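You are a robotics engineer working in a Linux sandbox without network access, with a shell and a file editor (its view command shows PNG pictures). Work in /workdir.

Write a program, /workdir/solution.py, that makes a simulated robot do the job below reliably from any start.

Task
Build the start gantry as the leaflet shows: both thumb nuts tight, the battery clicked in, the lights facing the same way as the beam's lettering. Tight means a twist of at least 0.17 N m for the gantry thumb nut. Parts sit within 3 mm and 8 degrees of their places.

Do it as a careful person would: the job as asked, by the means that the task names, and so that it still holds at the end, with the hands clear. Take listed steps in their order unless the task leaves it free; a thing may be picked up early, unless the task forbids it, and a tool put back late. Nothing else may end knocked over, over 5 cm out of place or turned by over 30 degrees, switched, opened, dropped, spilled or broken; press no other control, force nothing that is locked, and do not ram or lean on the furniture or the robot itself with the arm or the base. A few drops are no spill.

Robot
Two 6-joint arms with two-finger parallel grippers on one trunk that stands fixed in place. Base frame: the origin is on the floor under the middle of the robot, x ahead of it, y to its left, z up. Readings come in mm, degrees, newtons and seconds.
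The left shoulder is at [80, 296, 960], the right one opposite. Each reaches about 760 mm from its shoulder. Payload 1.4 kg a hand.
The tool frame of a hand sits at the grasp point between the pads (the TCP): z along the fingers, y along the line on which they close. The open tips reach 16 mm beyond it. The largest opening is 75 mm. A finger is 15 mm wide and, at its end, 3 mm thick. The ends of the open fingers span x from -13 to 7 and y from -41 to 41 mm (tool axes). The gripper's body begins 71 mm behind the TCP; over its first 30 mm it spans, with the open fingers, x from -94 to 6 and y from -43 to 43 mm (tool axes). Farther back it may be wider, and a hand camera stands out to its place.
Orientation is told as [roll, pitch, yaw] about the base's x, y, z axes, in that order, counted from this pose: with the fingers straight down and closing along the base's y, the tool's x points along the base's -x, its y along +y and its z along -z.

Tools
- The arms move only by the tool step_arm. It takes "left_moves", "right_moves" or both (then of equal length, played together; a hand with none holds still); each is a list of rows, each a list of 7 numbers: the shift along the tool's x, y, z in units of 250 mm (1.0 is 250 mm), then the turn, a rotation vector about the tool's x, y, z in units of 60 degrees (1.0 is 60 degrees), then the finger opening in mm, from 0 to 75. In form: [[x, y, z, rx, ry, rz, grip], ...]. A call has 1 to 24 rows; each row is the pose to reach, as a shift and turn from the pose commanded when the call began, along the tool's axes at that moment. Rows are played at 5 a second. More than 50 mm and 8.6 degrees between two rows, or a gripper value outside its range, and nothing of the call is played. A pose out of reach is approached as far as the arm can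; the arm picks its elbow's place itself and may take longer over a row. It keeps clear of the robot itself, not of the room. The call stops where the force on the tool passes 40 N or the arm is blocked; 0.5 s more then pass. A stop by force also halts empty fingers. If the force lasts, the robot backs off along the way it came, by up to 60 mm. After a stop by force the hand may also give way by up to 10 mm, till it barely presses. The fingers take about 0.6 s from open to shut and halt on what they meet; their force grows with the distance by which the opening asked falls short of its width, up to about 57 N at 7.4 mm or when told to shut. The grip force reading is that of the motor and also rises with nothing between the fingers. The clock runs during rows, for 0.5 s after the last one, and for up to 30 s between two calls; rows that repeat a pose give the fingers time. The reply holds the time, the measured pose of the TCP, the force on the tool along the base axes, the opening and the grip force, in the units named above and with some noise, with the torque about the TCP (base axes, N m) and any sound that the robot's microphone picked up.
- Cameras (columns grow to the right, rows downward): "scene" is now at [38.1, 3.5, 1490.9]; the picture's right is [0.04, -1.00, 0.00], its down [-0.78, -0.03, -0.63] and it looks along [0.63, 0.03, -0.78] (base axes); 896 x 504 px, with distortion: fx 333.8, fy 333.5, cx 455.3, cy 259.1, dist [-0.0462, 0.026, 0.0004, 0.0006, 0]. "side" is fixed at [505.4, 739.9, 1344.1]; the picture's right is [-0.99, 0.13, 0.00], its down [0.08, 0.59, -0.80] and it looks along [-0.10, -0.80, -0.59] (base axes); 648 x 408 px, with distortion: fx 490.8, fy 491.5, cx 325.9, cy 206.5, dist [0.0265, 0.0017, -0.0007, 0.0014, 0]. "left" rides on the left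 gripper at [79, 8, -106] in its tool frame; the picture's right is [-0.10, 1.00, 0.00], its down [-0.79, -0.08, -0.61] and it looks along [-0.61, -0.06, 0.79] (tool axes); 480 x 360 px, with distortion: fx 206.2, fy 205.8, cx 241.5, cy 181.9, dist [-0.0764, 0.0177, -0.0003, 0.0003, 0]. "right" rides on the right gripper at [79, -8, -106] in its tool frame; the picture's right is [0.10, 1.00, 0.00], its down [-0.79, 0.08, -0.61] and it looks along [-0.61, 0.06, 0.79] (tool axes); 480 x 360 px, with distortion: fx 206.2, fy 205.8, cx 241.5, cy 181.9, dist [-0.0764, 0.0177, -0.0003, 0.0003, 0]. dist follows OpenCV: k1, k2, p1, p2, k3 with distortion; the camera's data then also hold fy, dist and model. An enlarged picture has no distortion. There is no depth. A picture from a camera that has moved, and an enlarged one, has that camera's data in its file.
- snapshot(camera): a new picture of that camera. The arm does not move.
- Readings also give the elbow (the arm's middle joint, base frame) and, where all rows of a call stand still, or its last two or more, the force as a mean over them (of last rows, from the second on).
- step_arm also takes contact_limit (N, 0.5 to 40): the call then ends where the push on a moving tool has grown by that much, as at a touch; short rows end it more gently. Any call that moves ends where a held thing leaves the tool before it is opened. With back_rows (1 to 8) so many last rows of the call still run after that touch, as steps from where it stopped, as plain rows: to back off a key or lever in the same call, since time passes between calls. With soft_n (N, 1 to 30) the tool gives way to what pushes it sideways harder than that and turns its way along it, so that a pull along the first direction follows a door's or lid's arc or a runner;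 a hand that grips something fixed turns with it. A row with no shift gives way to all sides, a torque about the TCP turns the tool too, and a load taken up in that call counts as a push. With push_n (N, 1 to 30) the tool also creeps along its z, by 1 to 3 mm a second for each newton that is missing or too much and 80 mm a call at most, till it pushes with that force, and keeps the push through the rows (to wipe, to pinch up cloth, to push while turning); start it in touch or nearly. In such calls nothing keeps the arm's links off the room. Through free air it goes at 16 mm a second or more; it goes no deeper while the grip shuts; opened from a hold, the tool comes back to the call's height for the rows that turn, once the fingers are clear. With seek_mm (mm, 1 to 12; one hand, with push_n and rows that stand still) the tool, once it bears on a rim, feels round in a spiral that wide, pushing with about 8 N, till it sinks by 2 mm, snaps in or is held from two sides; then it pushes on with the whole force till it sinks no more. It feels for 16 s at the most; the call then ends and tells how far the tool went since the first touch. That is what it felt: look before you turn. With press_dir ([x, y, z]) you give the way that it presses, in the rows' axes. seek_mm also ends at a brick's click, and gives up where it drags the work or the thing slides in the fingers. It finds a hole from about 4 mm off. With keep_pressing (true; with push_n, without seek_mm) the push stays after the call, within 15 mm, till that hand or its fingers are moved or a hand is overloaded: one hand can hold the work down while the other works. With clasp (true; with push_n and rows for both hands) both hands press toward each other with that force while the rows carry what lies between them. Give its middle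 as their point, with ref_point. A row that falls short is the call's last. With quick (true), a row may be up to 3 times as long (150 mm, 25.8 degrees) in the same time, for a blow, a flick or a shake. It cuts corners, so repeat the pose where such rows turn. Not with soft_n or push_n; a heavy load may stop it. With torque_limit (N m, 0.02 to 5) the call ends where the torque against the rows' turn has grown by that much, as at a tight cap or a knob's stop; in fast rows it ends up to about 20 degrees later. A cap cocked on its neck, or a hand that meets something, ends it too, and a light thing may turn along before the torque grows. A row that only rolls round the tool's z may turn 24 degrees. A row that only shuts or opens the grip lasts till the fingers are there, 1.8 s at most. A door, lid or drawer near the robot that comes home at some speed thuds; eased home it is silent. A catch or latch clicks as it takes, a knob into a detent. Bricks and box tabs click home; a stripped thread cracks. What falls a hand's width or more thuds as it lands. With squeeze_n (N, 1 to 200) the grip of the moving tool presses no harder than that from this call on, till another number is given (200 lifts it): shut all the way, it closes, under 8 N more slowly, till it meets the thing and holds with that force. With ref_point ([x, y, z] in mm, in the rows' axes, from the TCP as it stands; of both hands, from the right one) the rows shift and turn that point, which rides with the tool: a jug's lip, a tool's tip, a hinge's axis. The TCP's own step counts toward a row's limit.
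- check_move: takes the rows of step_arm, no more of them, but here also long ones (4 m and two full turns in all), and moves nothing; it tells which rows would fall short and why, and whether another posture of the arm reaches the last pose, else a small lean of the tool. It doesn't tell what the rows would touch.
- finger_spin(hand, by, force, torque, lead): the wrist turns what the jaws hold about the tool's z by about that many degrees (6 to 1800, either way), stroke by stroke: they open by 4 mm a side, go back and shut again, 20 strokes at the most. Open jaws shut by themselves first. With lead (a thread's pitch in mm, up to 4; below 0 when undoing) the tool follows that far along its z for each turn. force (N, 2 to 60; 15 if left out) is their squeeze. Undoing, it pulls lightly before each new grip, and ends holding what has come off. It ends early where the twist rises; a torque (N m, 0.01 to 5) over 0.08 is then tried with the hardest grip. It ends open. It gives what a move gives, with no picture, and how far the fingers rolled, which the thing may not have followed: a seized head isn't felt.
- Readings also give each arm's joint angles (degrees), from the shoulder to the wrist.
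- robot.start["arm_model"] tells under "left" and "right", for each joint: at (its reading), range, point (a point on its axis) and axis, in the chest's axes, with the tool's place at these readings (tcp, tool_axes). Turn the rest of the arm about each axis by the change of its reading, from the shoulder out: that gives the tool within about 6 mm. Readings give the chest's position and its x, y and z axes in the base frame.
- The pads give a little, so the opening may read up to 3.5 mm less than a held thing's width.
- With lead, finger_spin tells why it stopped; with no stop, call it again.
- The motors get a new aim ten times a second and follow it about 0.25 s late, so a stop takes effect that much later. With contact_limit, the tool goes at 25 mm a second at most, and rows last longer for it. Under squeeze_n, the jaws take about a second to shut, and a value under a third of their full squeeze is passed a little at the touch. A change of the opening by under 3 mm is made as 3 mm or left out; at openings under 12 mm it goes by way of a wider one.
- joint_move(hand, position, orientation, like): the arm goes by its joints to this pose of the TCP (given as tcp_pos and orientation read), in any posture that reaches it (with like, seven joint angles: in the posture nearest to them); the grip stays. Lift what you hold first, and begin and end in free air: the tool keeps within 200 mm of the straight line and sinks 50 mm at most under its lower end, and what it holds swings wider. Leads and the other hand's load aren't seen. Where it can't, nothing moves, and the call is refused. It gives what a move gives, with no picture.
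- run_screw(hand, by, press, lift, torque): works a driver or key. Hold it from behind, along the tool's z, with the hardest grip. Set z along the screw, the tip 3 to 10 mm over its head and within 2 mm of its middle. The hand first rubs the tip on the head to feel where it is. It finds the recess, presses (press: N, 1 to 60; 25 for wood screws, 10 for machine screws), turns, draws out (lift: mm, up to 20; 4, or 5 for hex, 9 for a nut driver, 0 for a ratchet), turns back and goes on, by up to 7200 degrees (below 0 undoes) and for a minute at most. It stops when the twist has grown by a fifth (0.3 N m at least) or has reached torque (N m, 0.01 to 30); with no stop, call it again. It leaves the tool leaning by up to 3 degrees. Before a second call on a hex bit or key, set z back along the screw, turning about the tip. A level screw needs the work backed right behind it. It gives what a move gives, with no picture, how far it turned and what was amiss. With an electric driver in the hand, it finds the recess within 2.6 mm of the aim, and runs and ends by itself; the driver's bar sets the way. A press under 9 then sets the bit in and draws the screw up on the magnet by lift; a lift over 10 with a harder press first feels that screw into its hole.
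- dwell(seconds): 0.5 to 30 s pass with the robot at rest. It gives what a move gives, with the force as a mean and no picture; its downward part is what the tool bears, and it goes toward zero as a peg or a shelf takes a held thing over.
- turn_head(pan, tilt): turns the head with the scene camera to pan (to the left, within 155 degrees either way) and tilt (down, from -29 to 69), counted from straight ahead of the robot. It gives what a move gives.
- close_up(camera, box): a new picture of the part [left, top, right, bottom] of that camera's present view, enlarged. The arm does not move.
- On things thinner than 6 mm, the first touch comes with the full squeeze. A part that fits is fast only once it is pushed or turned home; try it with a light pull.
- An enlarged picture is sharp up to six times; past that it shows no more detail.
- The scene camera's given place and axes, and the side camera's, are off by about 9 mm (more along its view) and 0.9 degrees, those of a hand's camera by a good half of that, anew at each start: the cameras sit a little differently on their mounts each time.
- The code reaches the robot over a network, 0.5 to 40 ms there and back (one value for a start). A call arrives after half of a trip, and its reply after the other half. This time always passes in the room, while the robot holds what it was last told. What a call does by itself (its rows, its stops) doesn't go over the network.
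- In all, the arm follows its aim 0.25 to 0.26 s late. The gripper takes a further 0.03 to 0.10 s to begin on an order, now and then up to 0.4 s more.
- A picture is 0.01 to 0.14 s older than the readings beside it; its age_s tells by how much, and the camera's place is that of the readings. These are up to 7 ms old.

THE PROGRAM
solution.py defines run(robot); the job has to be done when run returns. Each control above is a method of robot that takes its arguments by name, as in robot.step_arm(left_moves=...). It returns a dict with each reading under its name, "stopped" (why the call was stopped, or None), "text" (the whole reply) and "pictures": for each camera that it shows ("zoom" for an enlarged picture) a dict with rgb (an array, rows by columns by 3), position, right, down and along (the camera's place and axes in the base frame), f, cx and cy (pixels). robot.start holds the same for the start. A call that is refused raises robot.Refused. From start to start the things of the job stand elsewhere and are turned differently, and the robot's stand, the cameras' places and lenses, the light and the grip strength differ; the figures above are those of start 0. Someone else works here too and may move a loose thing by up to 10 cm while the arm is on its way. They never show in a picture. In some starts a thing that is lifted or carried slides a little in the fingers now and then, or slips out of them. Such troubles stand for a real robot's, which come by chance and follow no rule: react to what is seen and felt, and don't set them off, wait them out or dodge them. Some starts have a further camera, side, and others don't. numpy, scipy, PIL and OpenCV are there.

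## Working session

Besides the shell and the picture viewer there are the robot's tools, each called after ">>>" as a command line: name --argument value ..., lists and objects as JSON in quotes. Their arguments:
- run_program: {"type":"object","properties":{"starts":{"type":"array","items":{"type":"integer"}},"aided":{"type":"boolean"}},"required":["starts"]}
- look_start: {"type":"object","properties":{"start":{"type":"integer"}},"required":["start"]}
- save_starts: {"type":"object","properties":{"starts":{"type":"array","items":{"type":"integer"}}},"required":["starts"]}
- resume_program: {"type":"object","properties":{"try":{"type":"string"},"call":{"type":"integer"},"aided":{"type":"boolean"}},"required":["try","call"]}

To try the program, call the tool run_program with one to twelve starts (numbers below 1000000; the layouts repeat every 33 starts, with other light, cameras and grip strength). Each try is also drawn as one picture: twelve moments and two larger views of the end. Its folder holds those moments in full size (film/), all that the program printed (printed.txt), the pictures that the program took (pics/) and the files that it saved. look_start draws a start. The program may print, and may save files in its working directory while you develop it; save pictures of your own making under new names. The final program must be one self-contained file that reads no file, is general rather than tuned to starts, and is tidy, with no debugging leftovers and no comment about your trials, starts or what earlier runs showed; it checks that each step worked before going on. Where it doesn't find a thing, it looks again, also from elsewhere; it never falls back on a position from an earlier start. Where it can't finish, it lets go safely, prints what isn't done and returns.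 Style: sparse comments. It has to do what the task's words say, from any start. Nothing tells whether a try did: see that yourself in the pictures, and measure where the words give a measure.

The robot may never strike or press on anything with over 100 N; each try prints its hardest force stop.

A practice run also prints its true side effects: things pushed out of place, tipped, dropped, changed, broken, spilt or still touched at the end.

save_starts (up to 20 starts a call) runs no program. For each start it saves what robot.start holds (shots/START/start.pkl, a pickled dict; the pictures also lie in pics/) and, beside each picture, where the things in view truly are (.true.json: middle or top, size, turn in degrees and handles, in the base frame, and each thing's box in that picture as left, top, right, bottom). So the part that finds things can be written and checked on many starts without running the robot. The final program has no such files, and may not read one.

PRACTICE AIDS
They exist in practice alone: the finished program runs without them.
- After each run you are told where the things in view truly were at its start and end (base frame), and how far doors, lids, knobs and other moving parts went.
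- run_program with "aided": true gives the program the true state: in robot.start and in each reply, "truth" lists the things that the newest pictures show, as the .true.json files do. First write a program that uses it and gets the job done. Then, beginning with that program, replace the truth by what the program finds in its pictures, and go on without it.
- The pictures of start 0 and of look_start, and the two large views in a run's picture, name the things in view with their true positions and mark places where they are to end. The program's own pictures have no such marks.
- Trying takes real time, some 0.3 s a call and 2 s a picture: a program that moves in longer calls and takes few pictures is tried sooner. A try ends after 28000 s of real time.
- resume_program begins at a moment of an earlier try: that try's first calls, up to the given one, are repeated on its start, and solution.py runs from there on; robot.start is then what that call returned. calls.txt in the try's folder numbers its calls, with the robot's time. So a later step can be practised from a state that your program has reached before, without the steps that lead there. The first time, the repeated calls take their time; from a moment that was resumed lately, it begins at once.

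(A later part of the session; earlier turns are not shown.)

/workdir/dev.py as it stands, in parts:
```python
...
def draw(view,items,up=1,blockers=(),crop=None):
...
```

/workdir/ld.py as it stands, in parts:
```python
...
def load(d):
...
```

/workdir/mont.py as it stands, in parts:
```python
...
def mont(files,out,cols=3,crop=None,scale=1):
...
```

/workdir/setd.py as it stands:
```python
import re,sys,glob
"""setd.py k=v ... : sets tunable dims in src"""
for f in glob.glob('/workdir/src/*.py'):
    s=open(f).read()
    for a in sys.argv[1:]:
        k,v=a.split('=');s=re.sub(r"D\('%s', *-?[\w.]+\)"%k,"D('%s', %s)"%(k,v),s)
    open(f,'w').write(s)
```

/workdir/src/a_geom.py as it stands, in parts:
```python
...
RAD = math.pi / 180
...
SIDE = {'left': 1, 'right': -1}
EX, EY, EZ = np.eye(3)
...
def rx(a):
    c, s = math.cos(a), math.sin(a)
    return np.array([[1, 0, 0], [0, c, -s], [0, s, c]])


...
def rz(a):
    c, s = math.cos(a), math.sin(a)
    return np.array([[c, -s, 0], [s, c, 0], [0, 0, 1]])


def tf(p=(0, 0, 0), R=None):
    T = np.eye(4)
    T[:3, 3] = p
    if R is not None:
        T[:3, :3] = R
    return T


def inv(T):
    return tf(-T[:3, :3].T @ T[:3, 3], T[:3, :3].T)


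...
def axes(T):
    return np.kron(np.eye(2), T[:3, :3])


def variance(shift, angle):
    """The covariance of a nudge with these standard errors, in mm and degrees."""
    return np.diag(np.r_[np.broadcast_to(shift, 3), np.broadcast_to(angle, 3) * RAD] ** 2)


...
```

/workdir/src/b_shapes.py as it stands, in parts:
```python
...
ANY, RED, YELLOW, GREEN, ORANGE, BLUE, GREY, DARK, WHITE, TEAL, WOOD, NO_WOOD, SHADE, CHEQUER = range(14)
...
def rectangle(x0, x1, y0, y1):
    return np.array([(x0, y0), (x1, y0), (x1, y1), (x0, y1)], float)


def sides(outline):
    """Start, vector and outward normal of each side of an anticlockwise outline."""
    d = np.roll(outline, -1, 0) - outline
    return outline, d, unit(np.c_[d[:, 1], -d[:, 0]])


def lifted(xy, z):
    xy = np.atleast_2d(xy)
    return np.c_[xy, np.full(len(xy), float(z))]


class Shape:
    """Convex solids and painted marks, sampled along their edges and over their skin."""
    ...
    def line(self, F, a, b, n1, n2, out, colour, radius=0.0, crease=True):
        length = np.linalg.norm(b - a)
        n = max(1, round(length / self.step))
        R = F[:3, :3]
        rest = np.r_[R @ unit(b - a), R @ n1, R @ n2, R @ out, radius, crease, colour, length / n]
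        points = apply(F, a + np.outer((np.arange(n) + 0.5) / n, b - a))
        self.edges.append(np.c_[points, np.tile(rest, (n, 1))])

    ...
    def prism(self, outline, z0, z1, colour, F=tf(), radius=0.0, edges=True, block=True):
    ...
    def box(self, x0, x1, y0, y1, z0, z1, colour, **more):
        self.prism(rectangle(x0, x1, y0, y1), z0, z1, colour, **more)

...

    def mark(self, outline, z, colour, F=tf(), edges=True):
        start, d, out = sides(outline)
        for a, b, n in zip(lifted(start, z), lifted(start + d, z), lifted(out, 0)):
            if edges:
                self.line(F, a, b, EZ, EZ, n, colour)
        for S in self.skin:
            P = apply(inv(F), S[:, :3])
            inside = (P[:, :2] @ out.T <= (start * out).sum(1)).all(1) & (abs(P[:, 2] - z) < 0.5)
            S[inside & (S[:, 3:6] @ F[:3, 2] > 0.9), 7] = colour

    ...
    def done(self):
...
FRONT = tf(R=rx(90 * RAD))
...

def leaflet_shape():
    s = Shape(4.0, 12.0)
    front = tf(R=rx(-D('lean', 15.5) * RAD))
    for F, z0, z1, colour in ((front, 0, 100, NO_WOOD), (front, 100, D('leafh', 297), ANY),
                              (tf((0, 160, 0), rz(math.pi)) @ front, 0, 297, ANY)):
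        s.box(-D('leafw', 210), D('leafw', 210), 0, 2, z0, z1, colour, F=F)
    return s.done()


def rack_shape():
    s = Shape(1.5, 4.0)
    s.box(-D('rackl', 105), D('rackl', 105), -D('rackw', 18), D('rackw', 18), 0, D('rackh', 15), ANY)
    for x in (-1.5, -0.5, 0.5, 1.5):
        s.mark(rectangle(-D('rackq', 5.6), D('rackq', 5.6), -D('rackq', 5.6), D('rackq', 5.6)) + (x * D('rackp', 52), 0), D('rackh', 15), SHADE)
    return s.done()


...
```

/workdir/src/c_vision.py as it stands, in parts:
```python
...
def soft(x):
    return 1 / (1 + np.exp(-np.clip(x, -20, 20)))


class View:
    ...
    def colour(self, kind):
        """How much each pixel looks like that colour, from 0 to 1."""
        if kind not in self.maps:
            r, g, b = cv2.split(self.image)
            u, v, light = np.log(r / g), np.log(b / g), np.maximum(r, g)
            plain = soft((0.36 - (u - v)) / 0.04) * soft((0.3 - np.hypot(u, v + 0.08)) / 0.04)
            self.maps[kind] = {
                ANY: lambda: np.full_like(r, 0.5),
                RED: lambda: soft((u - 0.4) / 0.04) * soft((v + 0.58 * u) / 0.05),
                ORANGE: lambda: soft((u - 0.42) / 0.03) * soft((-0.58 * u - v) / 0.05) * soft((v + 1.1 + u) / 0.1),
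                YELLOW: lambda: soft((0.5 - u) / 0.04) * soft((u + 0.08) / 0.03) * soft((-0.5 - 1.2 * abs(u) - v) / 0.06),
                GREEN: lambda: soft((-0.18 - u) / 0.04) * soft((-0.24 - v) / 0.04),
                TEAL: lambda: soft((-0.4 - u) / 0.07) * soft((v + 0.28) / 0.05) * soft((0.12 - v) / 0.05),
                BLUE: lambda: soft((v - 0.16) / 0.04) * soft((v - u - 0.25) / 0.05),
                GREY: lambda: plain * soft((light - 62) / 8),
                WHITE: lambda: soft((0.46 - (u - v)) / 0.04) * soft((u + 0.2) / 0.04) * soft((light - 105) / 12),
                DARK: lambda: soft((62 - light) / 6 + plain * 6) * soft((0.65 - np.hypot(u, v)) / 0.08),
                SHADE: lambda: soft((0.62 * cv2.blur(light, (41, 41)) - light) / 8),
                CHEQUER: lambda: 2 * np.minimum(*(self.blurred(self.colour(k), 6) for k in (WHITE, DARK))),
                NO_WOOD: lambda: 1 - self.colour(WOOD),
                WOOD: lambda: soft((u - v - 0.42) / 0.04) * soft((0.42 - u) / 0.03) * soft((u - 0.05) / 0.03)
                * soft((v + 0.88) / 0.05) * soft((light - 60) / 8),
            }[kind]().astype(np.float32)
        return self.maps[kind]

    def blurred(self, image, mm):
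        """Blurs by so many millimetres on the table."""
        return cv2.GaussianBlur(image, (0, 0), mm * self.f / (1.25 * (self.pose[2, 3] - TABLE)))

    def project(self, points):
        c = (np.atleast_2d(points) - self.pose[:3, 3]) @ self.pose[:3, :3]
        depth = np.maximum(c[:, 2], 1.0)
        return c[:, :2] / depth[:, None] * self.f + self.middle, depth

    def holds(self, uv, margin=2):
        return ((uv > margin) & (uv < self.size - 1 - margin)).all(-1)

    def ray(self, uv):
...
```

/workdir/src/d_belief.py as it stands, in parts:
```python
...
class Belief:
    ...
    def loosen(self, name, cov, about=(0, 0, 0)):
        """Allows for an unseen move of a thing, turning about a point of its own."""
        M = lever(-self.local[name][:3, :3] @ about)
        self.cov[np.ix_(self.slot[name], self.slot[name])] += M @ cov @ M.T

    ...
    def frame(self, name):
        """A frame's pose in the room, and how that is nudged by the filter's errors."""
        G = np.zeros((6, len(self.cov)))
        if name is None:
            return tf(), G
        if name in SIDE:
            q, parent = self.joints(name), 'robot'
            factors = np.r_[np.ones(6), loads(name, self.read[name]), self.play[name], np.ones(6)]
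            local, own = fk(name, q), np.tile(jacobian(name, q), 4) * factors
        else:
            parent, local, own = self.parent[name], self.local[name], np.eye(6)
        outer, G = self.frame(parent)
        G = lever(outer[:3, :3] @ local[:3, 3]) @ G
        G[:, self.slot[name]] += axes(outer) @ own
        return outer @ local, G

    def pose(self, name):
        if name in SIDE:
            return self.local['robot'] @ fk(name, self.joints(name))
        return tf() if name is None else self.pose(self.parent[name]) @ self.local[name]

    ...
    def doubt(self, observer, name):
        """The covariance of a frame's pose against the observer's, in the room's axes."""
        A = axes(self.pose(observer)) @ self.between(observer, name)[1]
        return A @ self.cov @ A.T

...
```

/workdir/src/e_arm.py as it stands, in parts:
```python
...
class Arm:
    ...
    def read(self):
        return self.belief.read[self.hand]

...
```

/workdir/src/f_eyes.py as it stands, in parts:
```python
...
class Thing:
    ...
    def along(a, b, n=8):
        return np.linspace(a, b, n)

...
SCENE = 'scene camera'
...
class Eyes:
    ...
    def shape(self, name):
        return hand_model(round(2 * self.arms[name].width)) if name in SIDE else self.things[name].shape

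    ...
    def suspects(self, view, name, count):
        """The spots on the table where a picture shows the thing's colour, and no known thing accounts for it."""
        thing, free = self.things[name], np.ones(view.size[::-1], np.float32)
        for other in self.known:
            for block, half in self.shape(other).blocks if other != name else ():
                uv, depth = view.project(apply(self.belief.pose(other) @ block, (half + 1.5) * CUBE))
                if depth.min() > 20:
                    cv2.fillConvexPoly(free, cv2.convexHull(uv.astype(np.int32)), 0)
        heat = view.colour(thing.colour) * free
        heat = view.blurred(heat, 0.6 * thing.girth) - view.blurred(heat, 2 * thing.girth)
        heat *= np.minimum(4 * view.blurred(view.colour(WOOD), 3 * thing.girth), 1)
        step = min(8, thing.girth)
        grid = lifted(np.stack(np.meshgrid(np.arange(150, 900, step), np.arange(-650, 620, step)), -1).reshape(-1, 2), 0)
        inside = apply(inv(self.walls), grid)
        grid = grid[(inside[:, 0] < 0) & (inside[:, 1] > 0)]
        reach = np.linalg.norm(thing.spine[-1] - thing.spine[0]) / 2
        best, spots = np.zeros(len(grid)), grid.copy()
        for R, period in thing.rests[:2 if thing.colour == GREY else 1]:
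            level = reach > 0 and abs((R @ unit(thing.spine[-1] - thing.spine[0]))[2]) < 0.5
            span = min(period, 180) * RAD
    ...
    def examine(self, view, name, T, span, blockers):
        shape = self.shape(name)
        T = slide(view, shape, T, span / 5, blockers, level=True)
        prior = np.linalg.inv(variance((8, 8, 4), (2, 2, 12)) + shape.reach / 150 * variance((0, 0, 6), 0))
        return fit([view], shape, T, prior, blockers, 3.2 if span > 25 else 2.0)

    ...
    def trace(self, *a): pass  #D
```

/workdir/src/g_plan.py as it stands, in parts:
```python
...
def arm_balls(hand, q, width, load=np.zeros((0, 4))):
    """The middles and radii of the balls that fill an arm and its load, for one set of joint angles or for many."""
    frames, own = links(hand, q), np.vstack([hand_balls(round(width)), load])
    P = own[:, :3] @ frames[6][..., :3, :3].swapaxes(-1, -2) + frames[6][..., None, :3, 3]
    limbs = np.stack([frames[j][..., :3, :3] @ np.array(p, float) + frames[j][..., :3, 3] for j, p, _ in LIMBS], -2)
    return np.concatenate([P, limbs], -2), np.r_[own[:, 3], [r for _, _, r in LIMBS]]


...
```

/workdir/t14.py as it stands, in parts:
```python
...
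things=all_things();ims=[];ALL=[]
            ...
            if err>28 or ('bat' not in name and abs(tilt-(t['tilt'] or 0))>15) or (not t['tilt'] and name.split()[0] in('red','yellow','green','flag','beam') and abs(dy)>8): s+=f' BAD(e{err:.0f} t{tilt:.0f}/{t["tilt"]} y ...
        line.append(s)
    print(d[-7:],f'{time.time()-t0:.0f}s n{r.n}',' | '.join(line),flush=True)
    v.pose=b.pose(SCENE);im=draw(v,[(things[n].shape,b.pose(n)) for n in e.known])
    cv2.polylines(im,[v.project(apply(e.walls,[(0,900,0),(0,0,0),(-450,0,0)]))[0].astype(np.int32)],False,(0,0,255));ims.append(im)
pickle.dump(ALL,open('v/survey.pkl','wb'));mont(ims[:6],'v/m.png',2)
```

View /workdir/v/m.png

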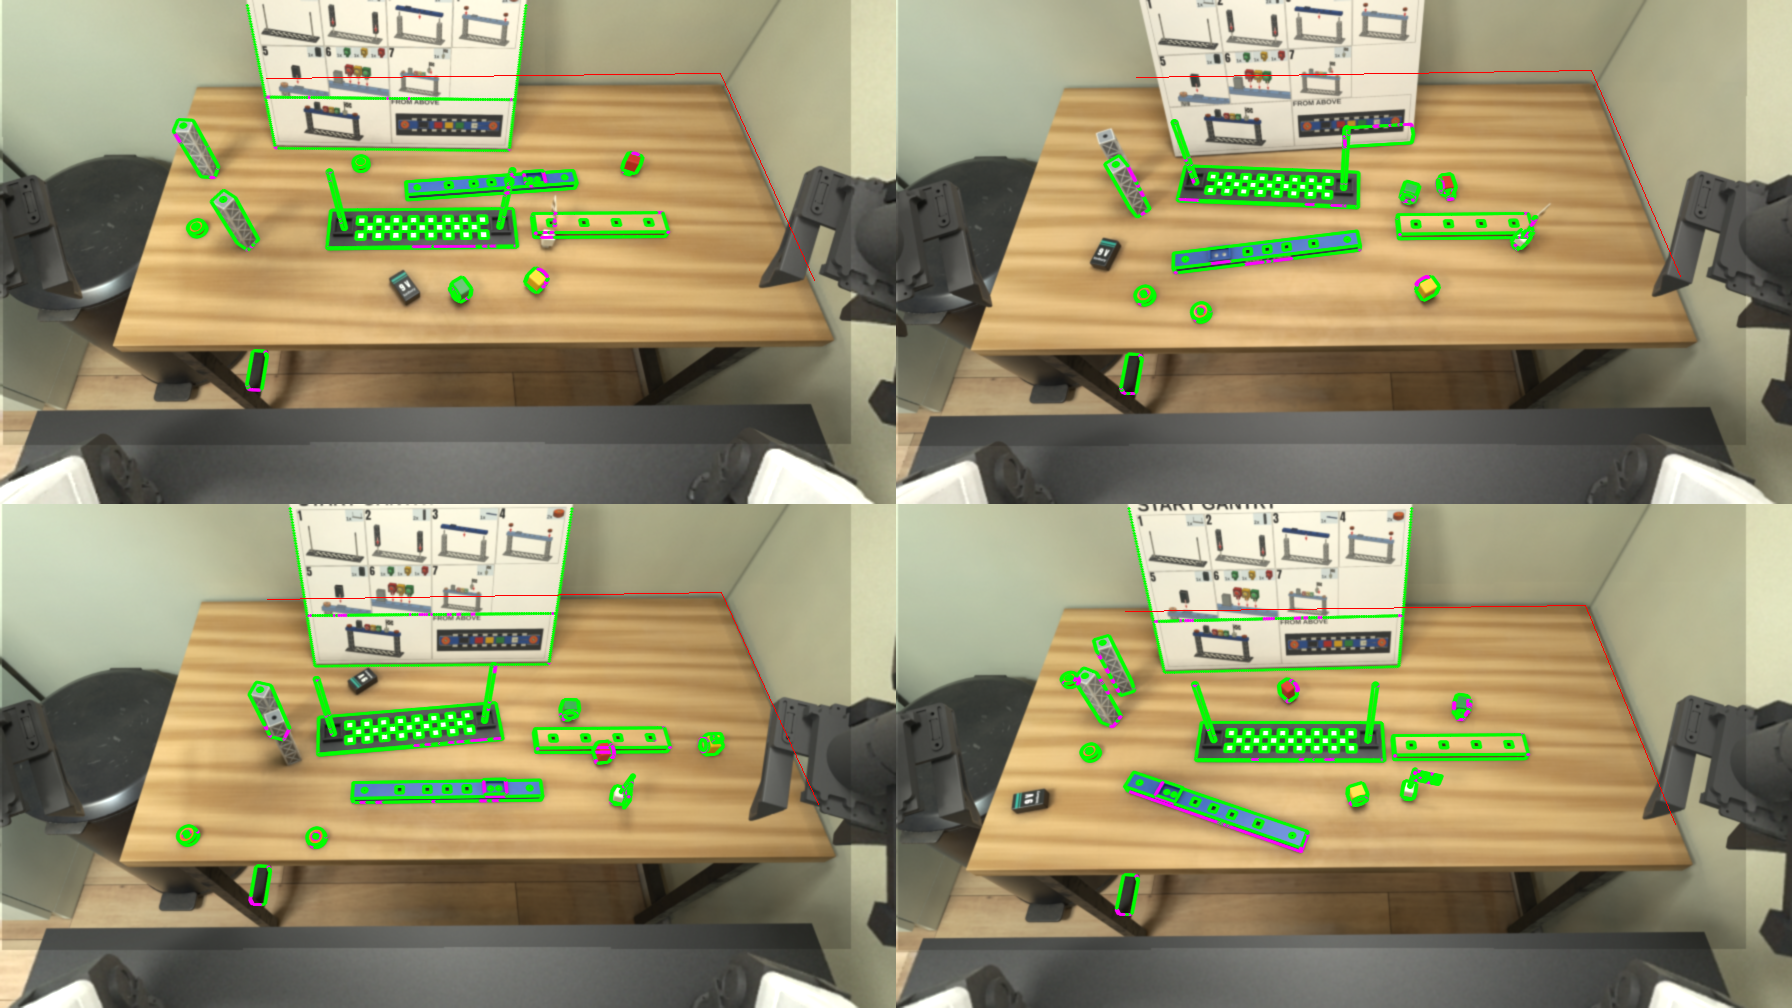

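```bash
cd /workdir && python3 - <<'E'
s=open('src/c_vision.py').read()
s=s.replace("""        return ((uv > margin) & (uv < self.size - 1 - margin)).all(-1)
""","""        u, v = uv[..., 0], uv[..., 1]
        return (u > margin) & (v > margin) & (u < self.size[0] - 1 - margin) & (v < self.size[1] - 1 - margin)
""")
open('src/c_vision.py','w').write(s)
s=open('src/b_shapes.py').read()
s=s.replace("530.0, 1040.0","525.0, 1045.0")
s=s.replace("""    s.box(-D('tabled', TABLE_DEPTH), 0, 0, D('tablew', TABLE_WIDTH), -0.4, 0, WOOD)
""","""    top = rectangle(-TABLE_DEPTH, 0, 0, TABLE_WIDTH)
    s.prism(top, -0.4, 0, WOOD, edges=False)
    for a, d, out in list(zip(*(lifted(v, 0) for v in sides(top))))[:3]:
        s.line(tf(), a, a + d, EZ, EZ, out, WOOD)
""")
open('src/b_shapes.py','w').write(s)
s=open('src/f_eyes.py').read()
s=s.replace("seen._replace(information=seen.information / 50)","seen._replace(information=np.linalg.inv(variance((4, 4, 8), (2, 2, 0.5))))")
s=s.replace("variance((15, 15, 8), (0.8, 0.8, 2))","variance((15, 15, 4), (0.4, 0.4, 2))")
open('src/f_eyes.py','w').write(s)
s=open('src/d_belief.py').read()
s=s.replace("""        if name in SIDE:
            return cov
        A = axes(self.pose(self.parent[name]))
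        self.loosen(name, A.T @ cov @ A)
        return 0 * cov
""","""        free = np.zeros(6) if name in SIDE else np.ones(6) if self.parent[name] else np.array([1, 1, 0, 0, 0, 1])
        if free.any():
            A = axes(self.pose(self.parent[name]))
            self.loosen(name, A.T @ (cov * np.outer(free, free)) @ A)
        return cov * np.outer(1 - free, 1 - free)
""")
open('src/d_belief.py','w').write(s)
s=open('t14.py').read()
s=s.replace("    v.pose=b.pose(SCENE);im=","""    for n in os.environ.get('SHOW','').split(','):
        for vw,f,tried,bl in tr.get(n,[])[:3]:
            im=draw(vw,[(things[n].shape,f.pose)],1,bl);cm=cv2.cvtColor((vw.colour(things[n].colour)*255).clip(0,255).astype(np.uint8),8)
            im=np.vstack([im,cm]);sc=.45 if n in('leaflet','base','beam') else .8;im=cv2.resize(im,None,fx=sc,fy=sc,interpolation=cv2.INTER_AREA);w=im.shape[1];h=im.shape[0]//2
            if sc>.5: im=np.vstack([im[h//2-110:h//2+110,w//2-150:w//2+150],im[h+h//2-110:h+h//2+110,w//2-150:w//2+150]])
            im=im.copy();cv2.putText(im,f'{d[-2:]} b{f.backed:.2f} c{f.coloured:.2f} s{f.score:.0f}',(2,14),0,.5,(0,0,255),1);shown.append(im)
    v.pose=b.pose(SCENE);im=""").replace("ALL=[]","ALL=[];shown=[]").replace("mont(ims[:6],'v/m.png',2)","mont(shown[:18],'v/m.png',6) if shown else mont(ims[:6],'v/m.png',2)")
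open('t14.py','w').write(s)
E
python3 setd.py rackl=104.7 rackh=16 rackp=52; SHOW=battery,leaflet python3 t14.py 10 12 18 | cut -c1-150
```

```text
start10 12s n21 leaflet:NONE[((0.28), (-0.71)), ((0.15), (-0.72)), ((0.18), (-0.88)), ((0.16), (-0.96))] | bas 0.84/0.55 | bea 0.88/0.89 | rac 0.81/0.
start12 21s n32 leaflet:NONE[((0.53), (-0.75)), ((0.33), (-0.9)), ((0.18), (-0.75)), ((0.34), (-1.17))] | bas 0.84/0.60 | bea 0.78/0.68 | rac 0.82/0.9
start18 17s n26 leaflet:NONE[((0.59), (-0.7)), ((0.17), (-0.9)), ((0.32), (-1.22)), ((0.2), (-1.16))] | bas 0.83/0.50 | bea 0.81/0.92 | rac 0.88/0.86 
```

View /workdir/v/m.png

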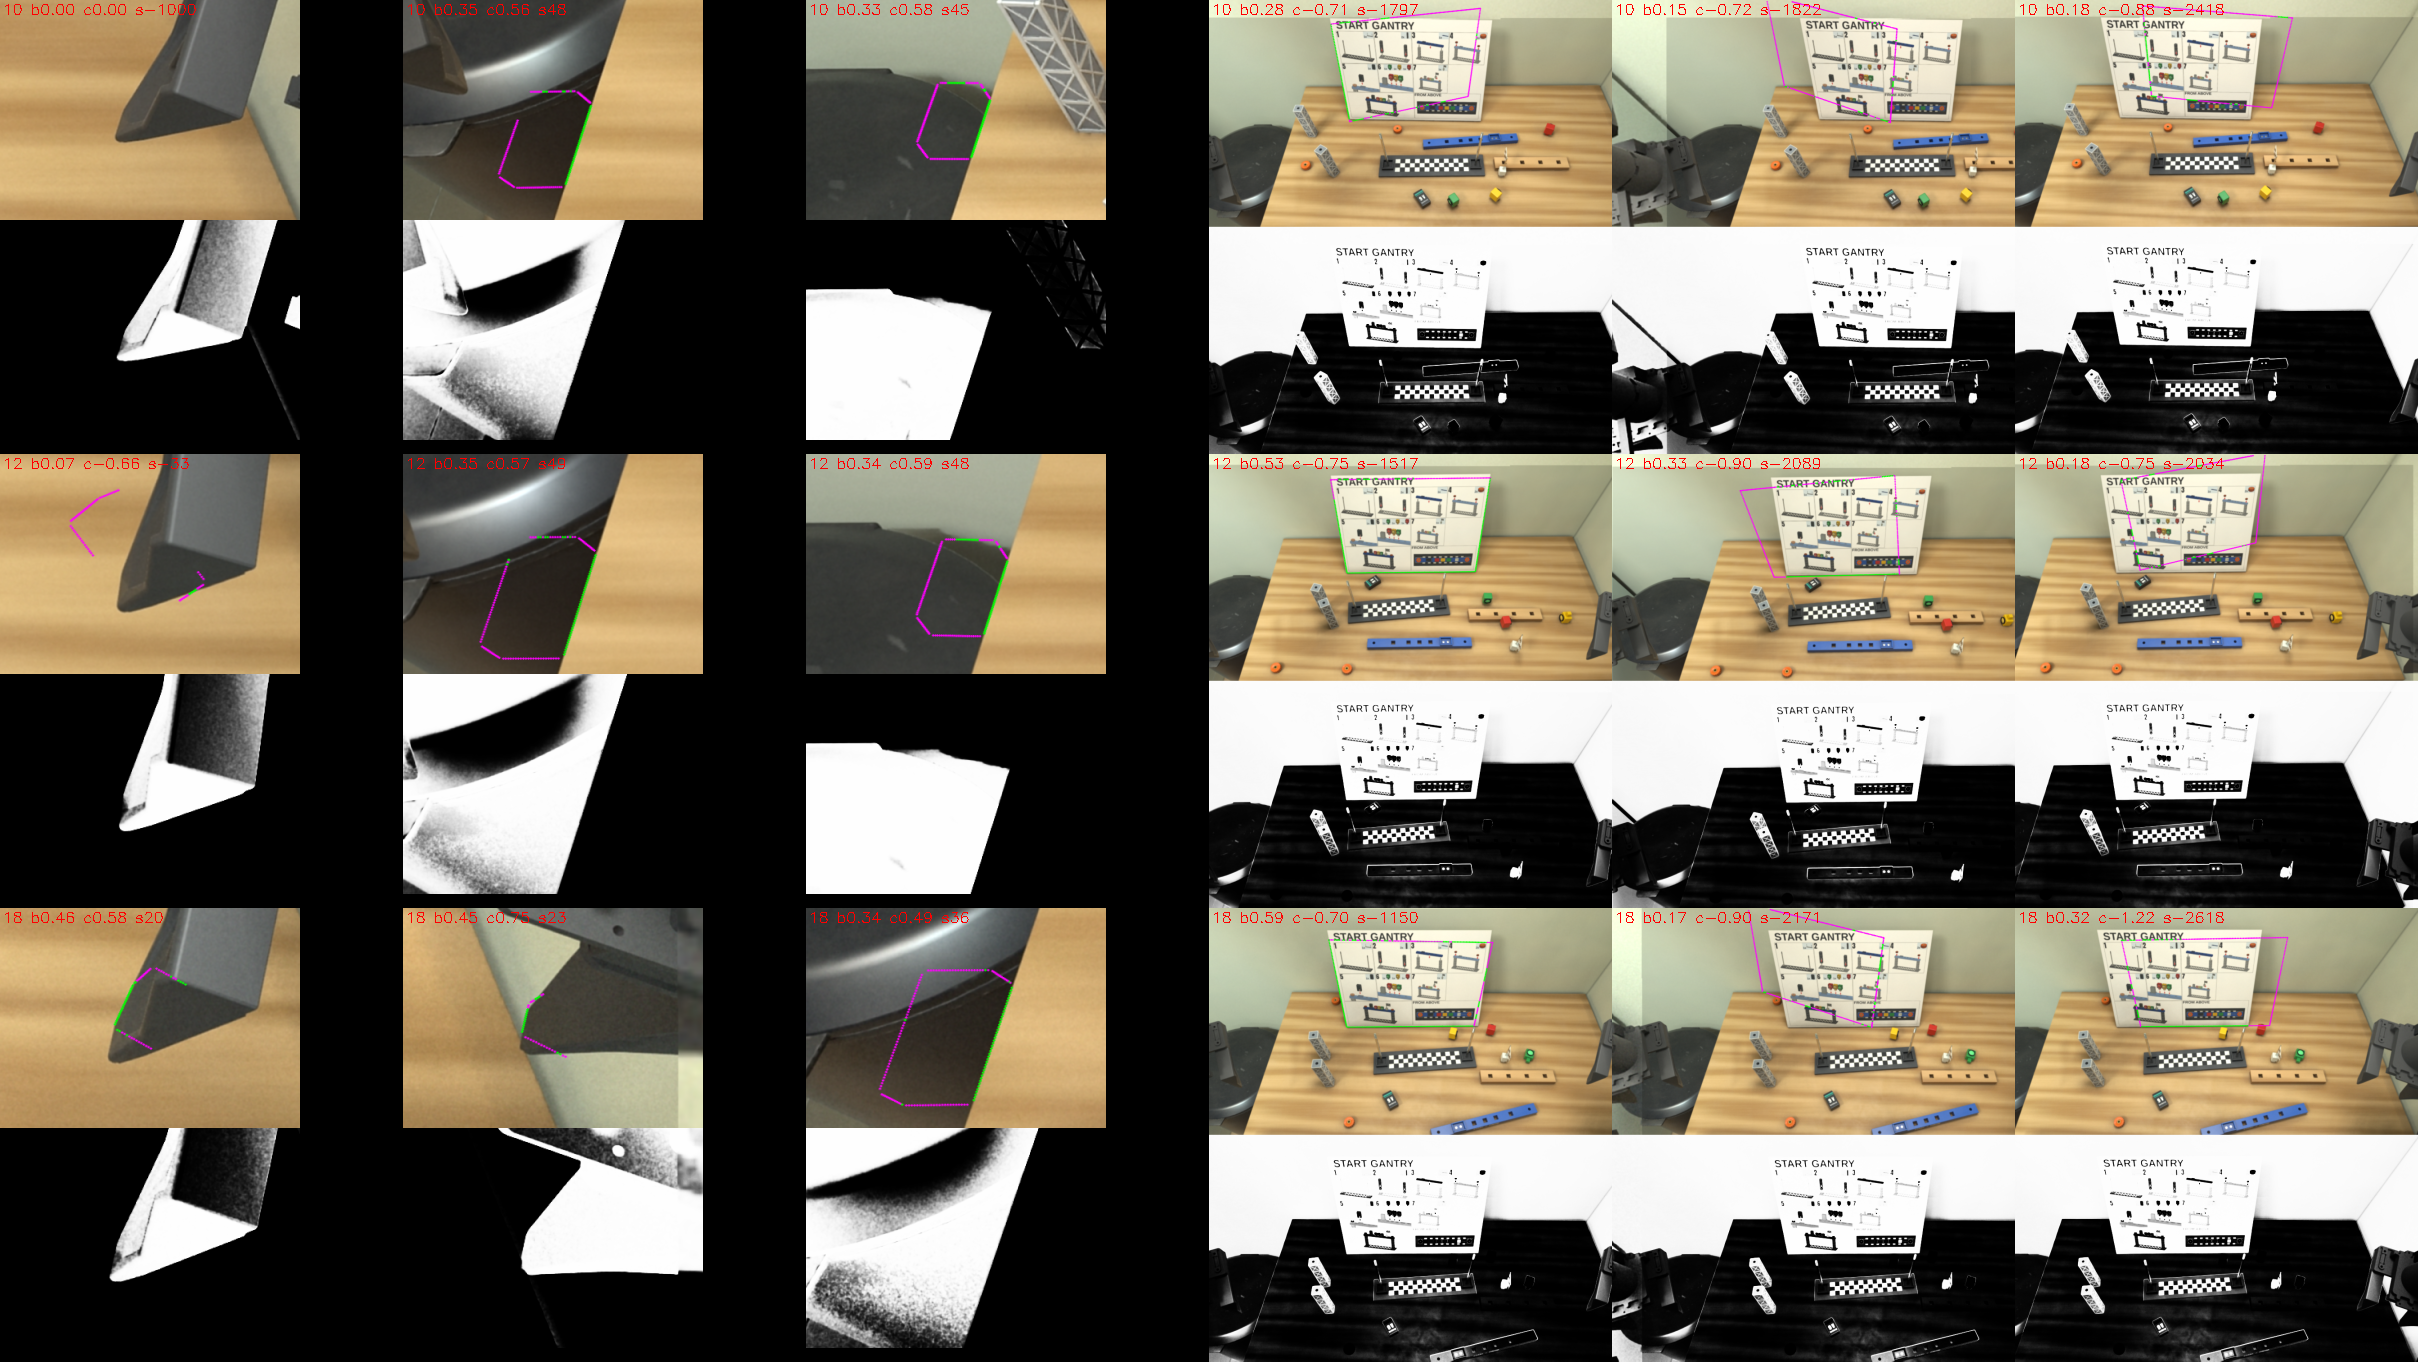

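```bash
cd /workdir && python3 - <<'E'
s=open('src/b_shapes.py').read()
a=s.index('def leaflet_shape');b=s.index('def rack_shape')
s=s[:a]+'''def leaflet_shape():
    """A tent of two leaning sheets, from the middle of its front foot; only that foot stands out from the wall."""
    s = Shape(4.0, 10.0)
    front, w = tf(R=rx(-D('lean', 15.5) * RAD)), D('leafw', 210)
    for F in (front, tf((0, 160, 0), rz(math.pi)) @ front):
        s.box(-w, w, 0, 0.4, 0, 300, ANY, F=F, edges=False)
    foot = rectangle(-w, w, 0, 90)
    s.mark(foot, 0, WHITE, front @ FRONT, edges=False)
    s.rim(foot, (0, 1, 3), WHITE, front @ FRONT)
    return s.done()


'''+s[b:]
s=s.replace("""    for a, d, out in list(zip(*(lifted(v, 0) for v in sides(top))))[:3]:
        s.line(tf(), a, a + d, EZ, EZ, out, WOOD)
""","""    s.rim(top, (0, 1, 2), WOOD, tf())
""")
s=s.replace("""    def mark(self, outline, z, colour, F=tf(), edges=True):
        start, d, out = sides(outline)
        for a, b, n in zip(lifted(start, z), lifted(start + d, z), lifted(out, 0)):
            if edges:
                self.line(F, a, b, EZ, EZ, n, colour)
""","""    def rim(self, outline, which, colour, F):
        start, d, out = (lifted(v, 0) for v in sides(outline))
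        for i in which:
            self.line(F, start[i], start[i] + d[i], EZ, EZ, out[i], colour)

    def mark(self, outline, z, colour, F=tf(), edges=True):
        start, _, out = sides(outline)
        self.rim(outline, range(len(outline) * edges), colour, F @ tf((0, 0, z)))
""")
open('src/b_shapes.py','w').write(s)
s=open('src/c_vision.py').read()
s=s.replace("soft((62 - light) / 6 + plain * 6)","soft((62 - light) / 7 + plain * 8)")
open('src/c_vision.py','w').write(s)
s=open('src/f_eyes.py').read()
s=s.replace("""        heat = view.colour(thing.colour) * free
        heat = view.blurred(heat, 0.6 * thing.girth) - view.blurred(heat, 2 * thing.girth)
""","""        for hand, arm in self.arms.items():
            P, radii = arm_balls(hand, arm.q, arm.width)
            for (u, v), depth, radius in zip(*view.project(P), radii):
                if depth > 3 * radius + 20:
                    cv2.circle(free, (int(u), int(v)), int((radius + 8) * view.f / depth), 0, -1)
        heat = view.colour(thing.colour) * free
        heat = view.blurred(heat, 0.6 * thing.girth) - (1 if name == 'leaflet' else 1.5) * view.blurred(heat, 2.2 * thing.girth)
""")
s=s.replace("3.2 if span > 25 else 2.0","1.5 + shape.reach / 60")
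s=s.replace("variance((8, 8, 4), (2, 2, 12)) + shape.reach / 150 * variance((0, 0, 6), 0)","variance((10, 10, 5), (1.5, 1.5, 12))")
open('src/f_eyes.py','w').write(s)
E
python3 -c "
import json;print([t for t in json.load(open('shots/0/pics/000_scene.true.json'))['things'] if 'leaf' in t['name']])"; DIMS=1 python3 t14.py | sed 's/ | /|/g'
```

```text
[]
_start1 16s n29 leaflet:NONE[((0.21), (-0.14)), ((0.31), (0.18)), ((0.37), (-0.21)), ((0.6), (-0.34))]|bas 0.86/0.83|bea 0.79/0.68|rac 0.83/0.97|bat 0.84/0.36#3|fla 0.86/0.82|red 0.60/0.43#4|yel 0.65/0.73#3|gre 0.65/0.74#2|tow 0.75/0.98#2|tow 0.70/0.86#4|nut 0.76/0.94|nut 0.77/0.92
_start2 17s n24 lea 0.36/0.50#4|bas 0.86/0.84|bea 0.59/0.73#3|rac 0.87/0.91|bat 0.83/0.46|fla 0.88/0.92#2|red 0.69/0.60#2|yel 0.77/0.71|gre 0.85/0.75|tow 0.70/0.77|tow 0.70/0.57#4 BAD(e431 t90/0 y-28)|nut 0.80/0.88|nut 0.76/0.83
start10 13s n23 leaflet:NONE[((0.35), (0.49)), ((0.23), (0.36)), ((0.18), (-0.52)), ((0.33), (0.49))]|bas 0.86/0.83#3|bea 0.88/0.89|rac 0.81/0.79|bat 0.69/0.28#4|fla 0.84/0.86|red 0.75/0.77|yel 0.75/0.78|gre 0.78/0.62|tow 0.78/0.93|tow 0.80/0.79#2|nut 0.80/0.93|nut 0.76/0.94
start11 13s n19 lea 0.56/0.53#4|bas 0.87/0.85#2|bea 0.75/0.64|rac 0.84/0.95|bat 0.85/0.43|fla 0.76/0.86|red 0.76/0.73|yel 0.84/0.80|gre 0.69/0.70#2 BAD(e12 t1/0 y-178)|tow 0.78/0.71|tow 0.74/0.48 BAD(e426 t90/0 y-148)|nut 0.73/0.96|nut 0.73/0.88
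start12 23s n32 lea 0.56/0.54#4|bas 0.86/0.83#3|bea 0.78/0.68|rac 0.82/0.93|bat 0.45/0.42#4 BAD(e180 t0/90 y166)|fla 0.84/0.90#3|red 0.78/0.65|yel 0.66/0.78#4|gre 0.64/0.64#3 BAD(e7 t0/0 y-180)|tow 0.79/0.87|tow 0.65/0.46#4 BAD(e427 t90/0 y-116)|nut 0.72/0.94|nut 0.74/0.92
start13 13s n18 leaflet:NONE[((0.35), (0.5)), ((0.21), (0.42)), ((0.34), (0.51)), ((0.19), (0.35))]|bas 0.85/0.82#2|bea 0.80/0.78|rac 0.87/0.95|bat 0.85/0.32|fla 0.87/0.79|red 0.73/0.43|yel 0.72/0.75|gre 0.72/0.72|tow 0.80/0.97|tow 0.84/0.96|nut 0.74/0.92|nut 0.77/0.91
start14 13s n17 lea 0.90/0.55|bas 0.86/0.83#2|bea 0.78/0.74|rac 0.86/0.97|bat 0.82/0.46|fla 0.80/0.74|red 0.77/0.79|yel 0.68/0.73#3|gre 0.77/0.75|tow 0.70/0.63|tow 0.73/0.91|nut 0.83/0.96|nut 0.81/0.92
start18 17s n27 leaflet:NONE[((0.34), (0.49)), ((0.29), (0.43)), ((0.16), (-0.49)), ((0.22), (-0.4))]|base:NONE[((0.18), (0.27)), ((0.17), (-0.68)), ((0.2), (-0.39)), ((0.23), (0.21))]|bea 0.81/0.92|rac 0.88/0.86|bat 0.84/0.52#4|fla 0.85/0.89|red 0.71/0.79|yel 0.84/0.92|gre 0.74/0.72|tow 0.74/0.88#2|tow 0.82/0.82#4|nut 0.75/0.96|nut 0.71/0.93
start20 11s n18 lea 0.90/0.51|base:NONE[((0.15), (-0.68)), ((0.11), (0.0)), ((0.15), (-0.66)), ((0.12), (0.13))]|bea 0.71/0.71|rac 0.86/0.92|bat 0.84/0.53|fla 0.84/0.88#2|red 0.73/0.55|yel 0.83/0.86|gre 0.68/0.62|tow 0.85/0.93|tow 0.83/0.93|nut 0.79/0.96|nut 0.73/0.69
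start24 16s n25 lea 0.35/0.49#4|bas 0.85/0.82|bea 0.85/0.86|rac 0.87/0.96|bat 0.82/0.42#2|fla 0.84/0.65#2|red 0.66/0.68#2|yel 0.65/0.80#2|gre 0.77/0.83|tow 0.77/0.95#2|tow 0.68/0.57#4 BAD(e432 t90/0 y-52)|nut 0.78/0.94|nut 2:NONE[((0.43), (0.19))]
start27 15s n21 lea 0.56/0.53#4|bas 0.86/0.85#2|bea 0.79/0.71|rac 0.87/0.96|bat 0.85/0.62#3|fla 0.85/0.91#2|red 0.75/0.67|yel 0.77/0.84|gre 0.72/0.83|tow 0.83/0.94|tow 0.84/0.95|nut 0.75/0.96|nut 0.75/0.94
_start3 11s n17 leaflet:NONE[((0.32), (0.52)), ((0.24), (0.39)), ((0.19), (0.35)), ((0.11), (0.23))]|bas 0.86/0.83|bea 0.85/0.82|rac 0.85/0.97|bat 0.70/0.47|fla 0.85/0.85|red 0.75/0.46|yel 0.81/0.75|gre 0.76/0.64|tow 0.83/0.89|tow 0.85/0.98|nut 0.79/0.92|nut 0.74/0.91
start31 13s n18 lea 0.57/0.53#4|bas 0.86/0.85#2|bea 0.82/0.80|rac 0.87/0.92|bat 0.78/0.48|fla 0.78/0.78|red 0.80/0.77|yel 0.82/0.90|gre 0.71/0.76|tow 0.81/0.69|tow 0.84/0.98|nut 0.75/0.95|nut 0.76/0.94
_start6 12s n17 leaflet:NONE[((0.37), (0.47)), ((0.31), (0.5)), ((0.24), (0.37)), ((0.25), (0.41))]|bas 0.87/0.85|bea 0.71/0.73|rac 0.87/0.93|bat 0.85/0.57|fla 0.78/0.81|red 0.78/0.41|yel 0.85/0.90|gre 0.71/0.77|tow 0.80/0.68|tow 0.83/0.97|nut 0.75/0.94|nut 0.79/0.94Traceback (most recent call last):
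  File "/workdir/t14.py", line 30, in <module>
    dimfit([dict(views=[(a[4],mk)],T=a[2].pose,expected=a[2].pose,belief=spread((10,10,8),(.5,.5,3))) for a in ALL if a[1]==name],keys.split(),widths=(8,4,2,1,.5) if name!='rack' else (2,1,.5,.3),prior=10)
    ~~~~~~^^^^^^^^^^^^^^^^^^^^^^^^^^^^^^^^^^^^^^^^^^^^^^^^^^^^^^^^^^^^^^^^^^^^^^^^^^^^^^^^^^^^^^^^^^^^^^^^^^^^^^^^^^^^^^^^^^^^^^^^^^^^^^^^^^^^^^^^^^^^^^^^^^^^^^^^^^^^^^^^^^^^^^^^^^^^^^^^^^^^^^^^^^^^^^^^^^^
  File "/workdir/dev.py", line 41, in dimfit
    d0=np.array([DIM[k] for k in keys],float);n=len(keys)
                 ~~~^^^
KeyError: 'tabled'
```

```bash
cd /workdir && python3 - <<'E'
s=open('src/b_shapes.py').read()
s=s.replace("""    foot = rectangle(-w, w, 0, 90)
    s.mark(foot, 0, WHITE, front @ FRONT, edges=False)
    s.rim(foot, (0, 1, 3), WHITE, front @ FRONT)
""","""    for strip in ((-w, w, 0, 12), (-w, 12 - w, 0, 90), (w - 12, w, 0, 90)):
        s.mark(rectangle(*strip), 0, WHITE, front @ FRONT, edges=False)
    s.rim(rectangle(-w, w, 0, 90), (0, 1, 3), WHITE, front @ FRONT)
""")
open('src/b_shapes.py','w').write(s)
s=open('src/c_vision.py').read()
s=s.replace("for k in (WHITE, DARK)))","for k in (WHITE, DARK)))").replace("2 * np.minimum(*(self.blurred(self.colour(k), 6) for k in (WHITE, DARK)))","""2 * np.minimum(*(self.blurred(soft(x / 10) * soft((60 - r + b) / 6), 6)
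                                                  for x in (b - 150, 90 - light)))""")
open('src/c_vision.py','w').write(s)
s=open('src/f_eyes.py').read()
s=s.replace("along((-190, 5, 20), (190, 5, 20)), 20,","along((-205, 2, 8), (205, 2, 8), 12), 10,")
open('src/f_eyes.py','w').write(s)
s=open('t14.py').read().replace("('table',table_shape,'tabled tablew'),","").replace("""        line.append(s)
""","""        if len(tr[name])>1 or 'BAD' in s or f.backed<.68 or name=='leaflet': line.append(s)
""")
open('t14.py','w').write(s)
E
SHOW="tower 2" DIMS=1 python3 t14.py 2 11 12 18 20 24 | sed 's/ | /|/g'
```

```text
_start2 17s n22 lea 0.90/0.90|bea 0.59/0.74#4|tow 0.73/0.74#3|tow 0.68/0.79#4
start11 11s n14 lea 0.89/0.90
start12 18s n25 lea 0.90/0.84|bat 0.84/0.48#3|fla 0.84/0.90#2|yel 0.66/0.79#4|gre 0.68/0.66|tow 0.77/0.81#3|tow 0.56/0.76#4
start18 17s n25 lea 0.90/0.87|battery:NONE[((0.48), (0.69)), ((0.41), (0.58)), ((0.33), (0.4)), ((0.36), (0.64))]|fla 0.85/0.89#3|tow 0.57/0.63#4 BAD(e837 t90/0 y91)|tow 0.76/0.89#4
start20 9s n14 lea 0.90/0.93
start24 15s n20 lea 0.89/0.94|bas 0.85/0.81#2|bat 0.82/0.40#3|red 0.66/0.68|yel 0.66/0.80#2|tow 0.83/0.99#2|tow 0.77/0.95#2
lean 18.13(0.97)  leafw 210.70(0.83)|backed [0.9  0.9  0.9  0.9  0.9  0.89]
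rackl 104.49(0.42)  rackw 17.98(0.08)  rackh 16.34(0.14)  rackq 5.66(0.05)  rackp 51.84(0.21)|backed [0.87 0.84 0.82 0.88 0.87 0.87]
```

View /workdir/v/m.png

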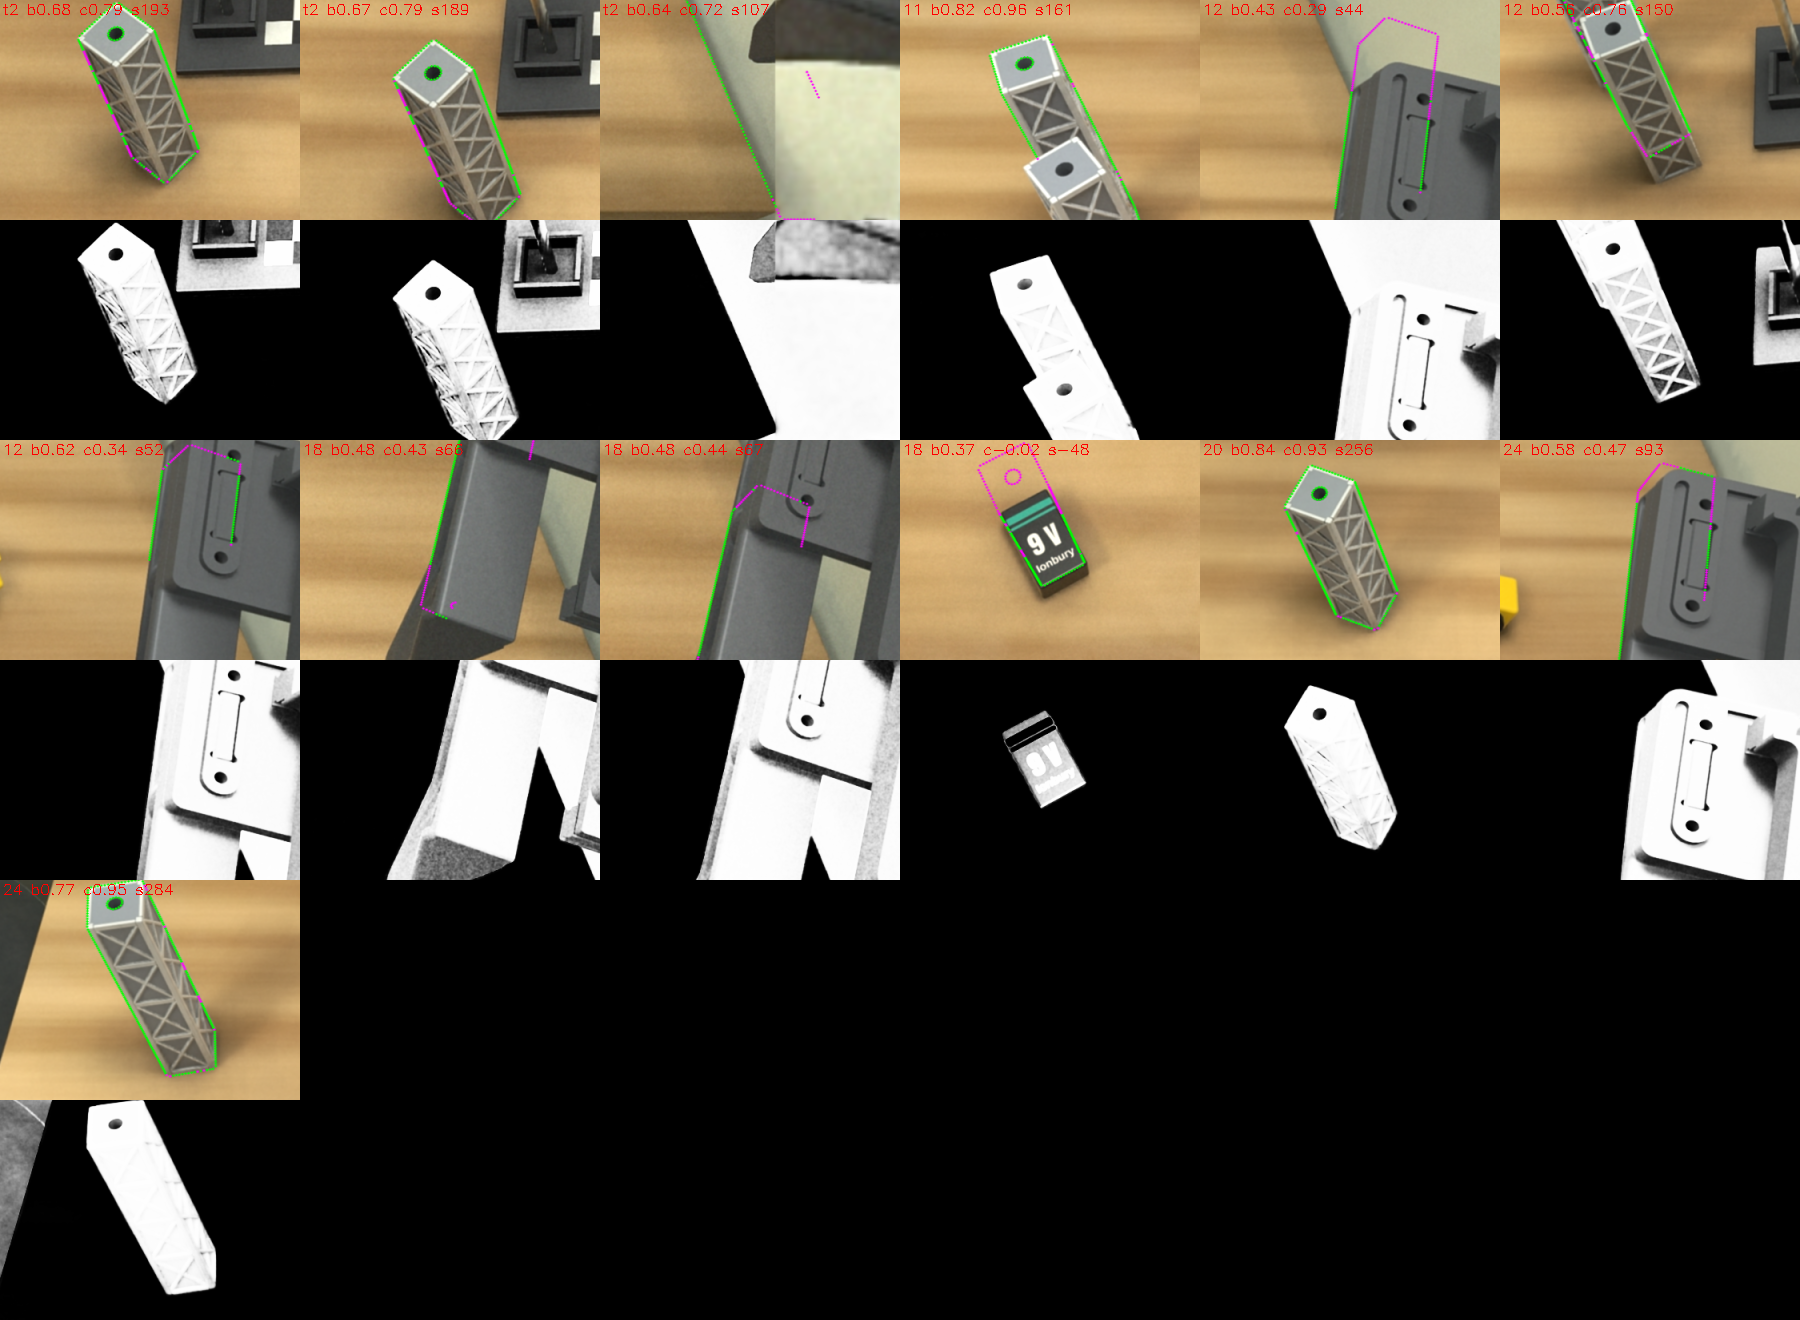

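```bash
cd /workdir && python3 - <<'E'
s=open('src/f_eyes.py').read()
a=s.index("        for hand, arm in self.arms.items():\n            P, radii");b=s.index("        step = min(8, thing.girth)")
s=s[:a]+'''        heat = view.colour(thing.colour) * free
        heat = view.blurred(heat, 0.6 * thing.girth) - (1 if name == 'leaflet' else 1.5) * view.blurred(heat, 2.2 * thing.girth)
        heat *= np.minimum(4 * view.blurred(view.colour(WOOD), 3 * thing.girth), 1)
        for hand, arm in self.arms.items():
            P, radii = arm_balls(hand, arm.q, arm.width)
            radii = radii + 3 + 2 * math.sqrt(np.trace(self.belief.doubt(view.camera, hand)[:3, :3]) / 3)
            for (u, v), depth, radius in zip(*view.project(P), radii):
                if depth > 2 * radius + 20:
                    cv2.circle(heat, (int(u), int(v)), int(radius * view.f / depth), 0, -1)
'''+s[b:]
open('src/f_eyes.py','w').write(s)
E
python3 setd.py lean=17; python3 t14.py | sed 's/ | /|/g;s/lea [.0-9\/]*//'
```

```text
_start1 15s n27 leaflet:NONE[((0.57), (-0.07)), ((0.42), (-1.05)), ((0.35), (-0.59)), ((0.34), (-0.65))]|bas 0.86/0.83#2|red 0.60/0.43#4|yel 0.65/0.73#3|gre 0.65/0.74#2|tow 0.70/0.86#4
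_start2 18s n22 |bea 0.59/0.75#4|tow 0.72/0.74#3|tow 0.68/0.79#4
start10 12s n18 |bas 0.86/0.82#2|bat 0.70/0.26#4
start11 10s n14 
start12 14s n19 |bat 0.84/0.48#2|yel 0.66/0.78#3|tow 0.77/0.81#2|tow 0.60/0.77#2
start13 12s n15 |bas 0.85/0.83#2
start14 15s n19 |bas 0.86/0.83#2|fla 0.68/0.75#4|yel 0.68/0.74#2
start18 10s n14 
start20 9s n14 
start24 11s n15 |red 0.67/0.68|yel 0.65/0.79#2
start27 12s n16 |bas 0.86/0.84#2|bat 0.85/0.61#2
_start3 10s n15 |bas 0.86/0.83#2
start31 12s n17 #4
_start6 11s n14 
```

```bash
cd /workdir && SHOW="leaflet" python3 t14.py 1 >/dev/null
```

```text
(no output)
```

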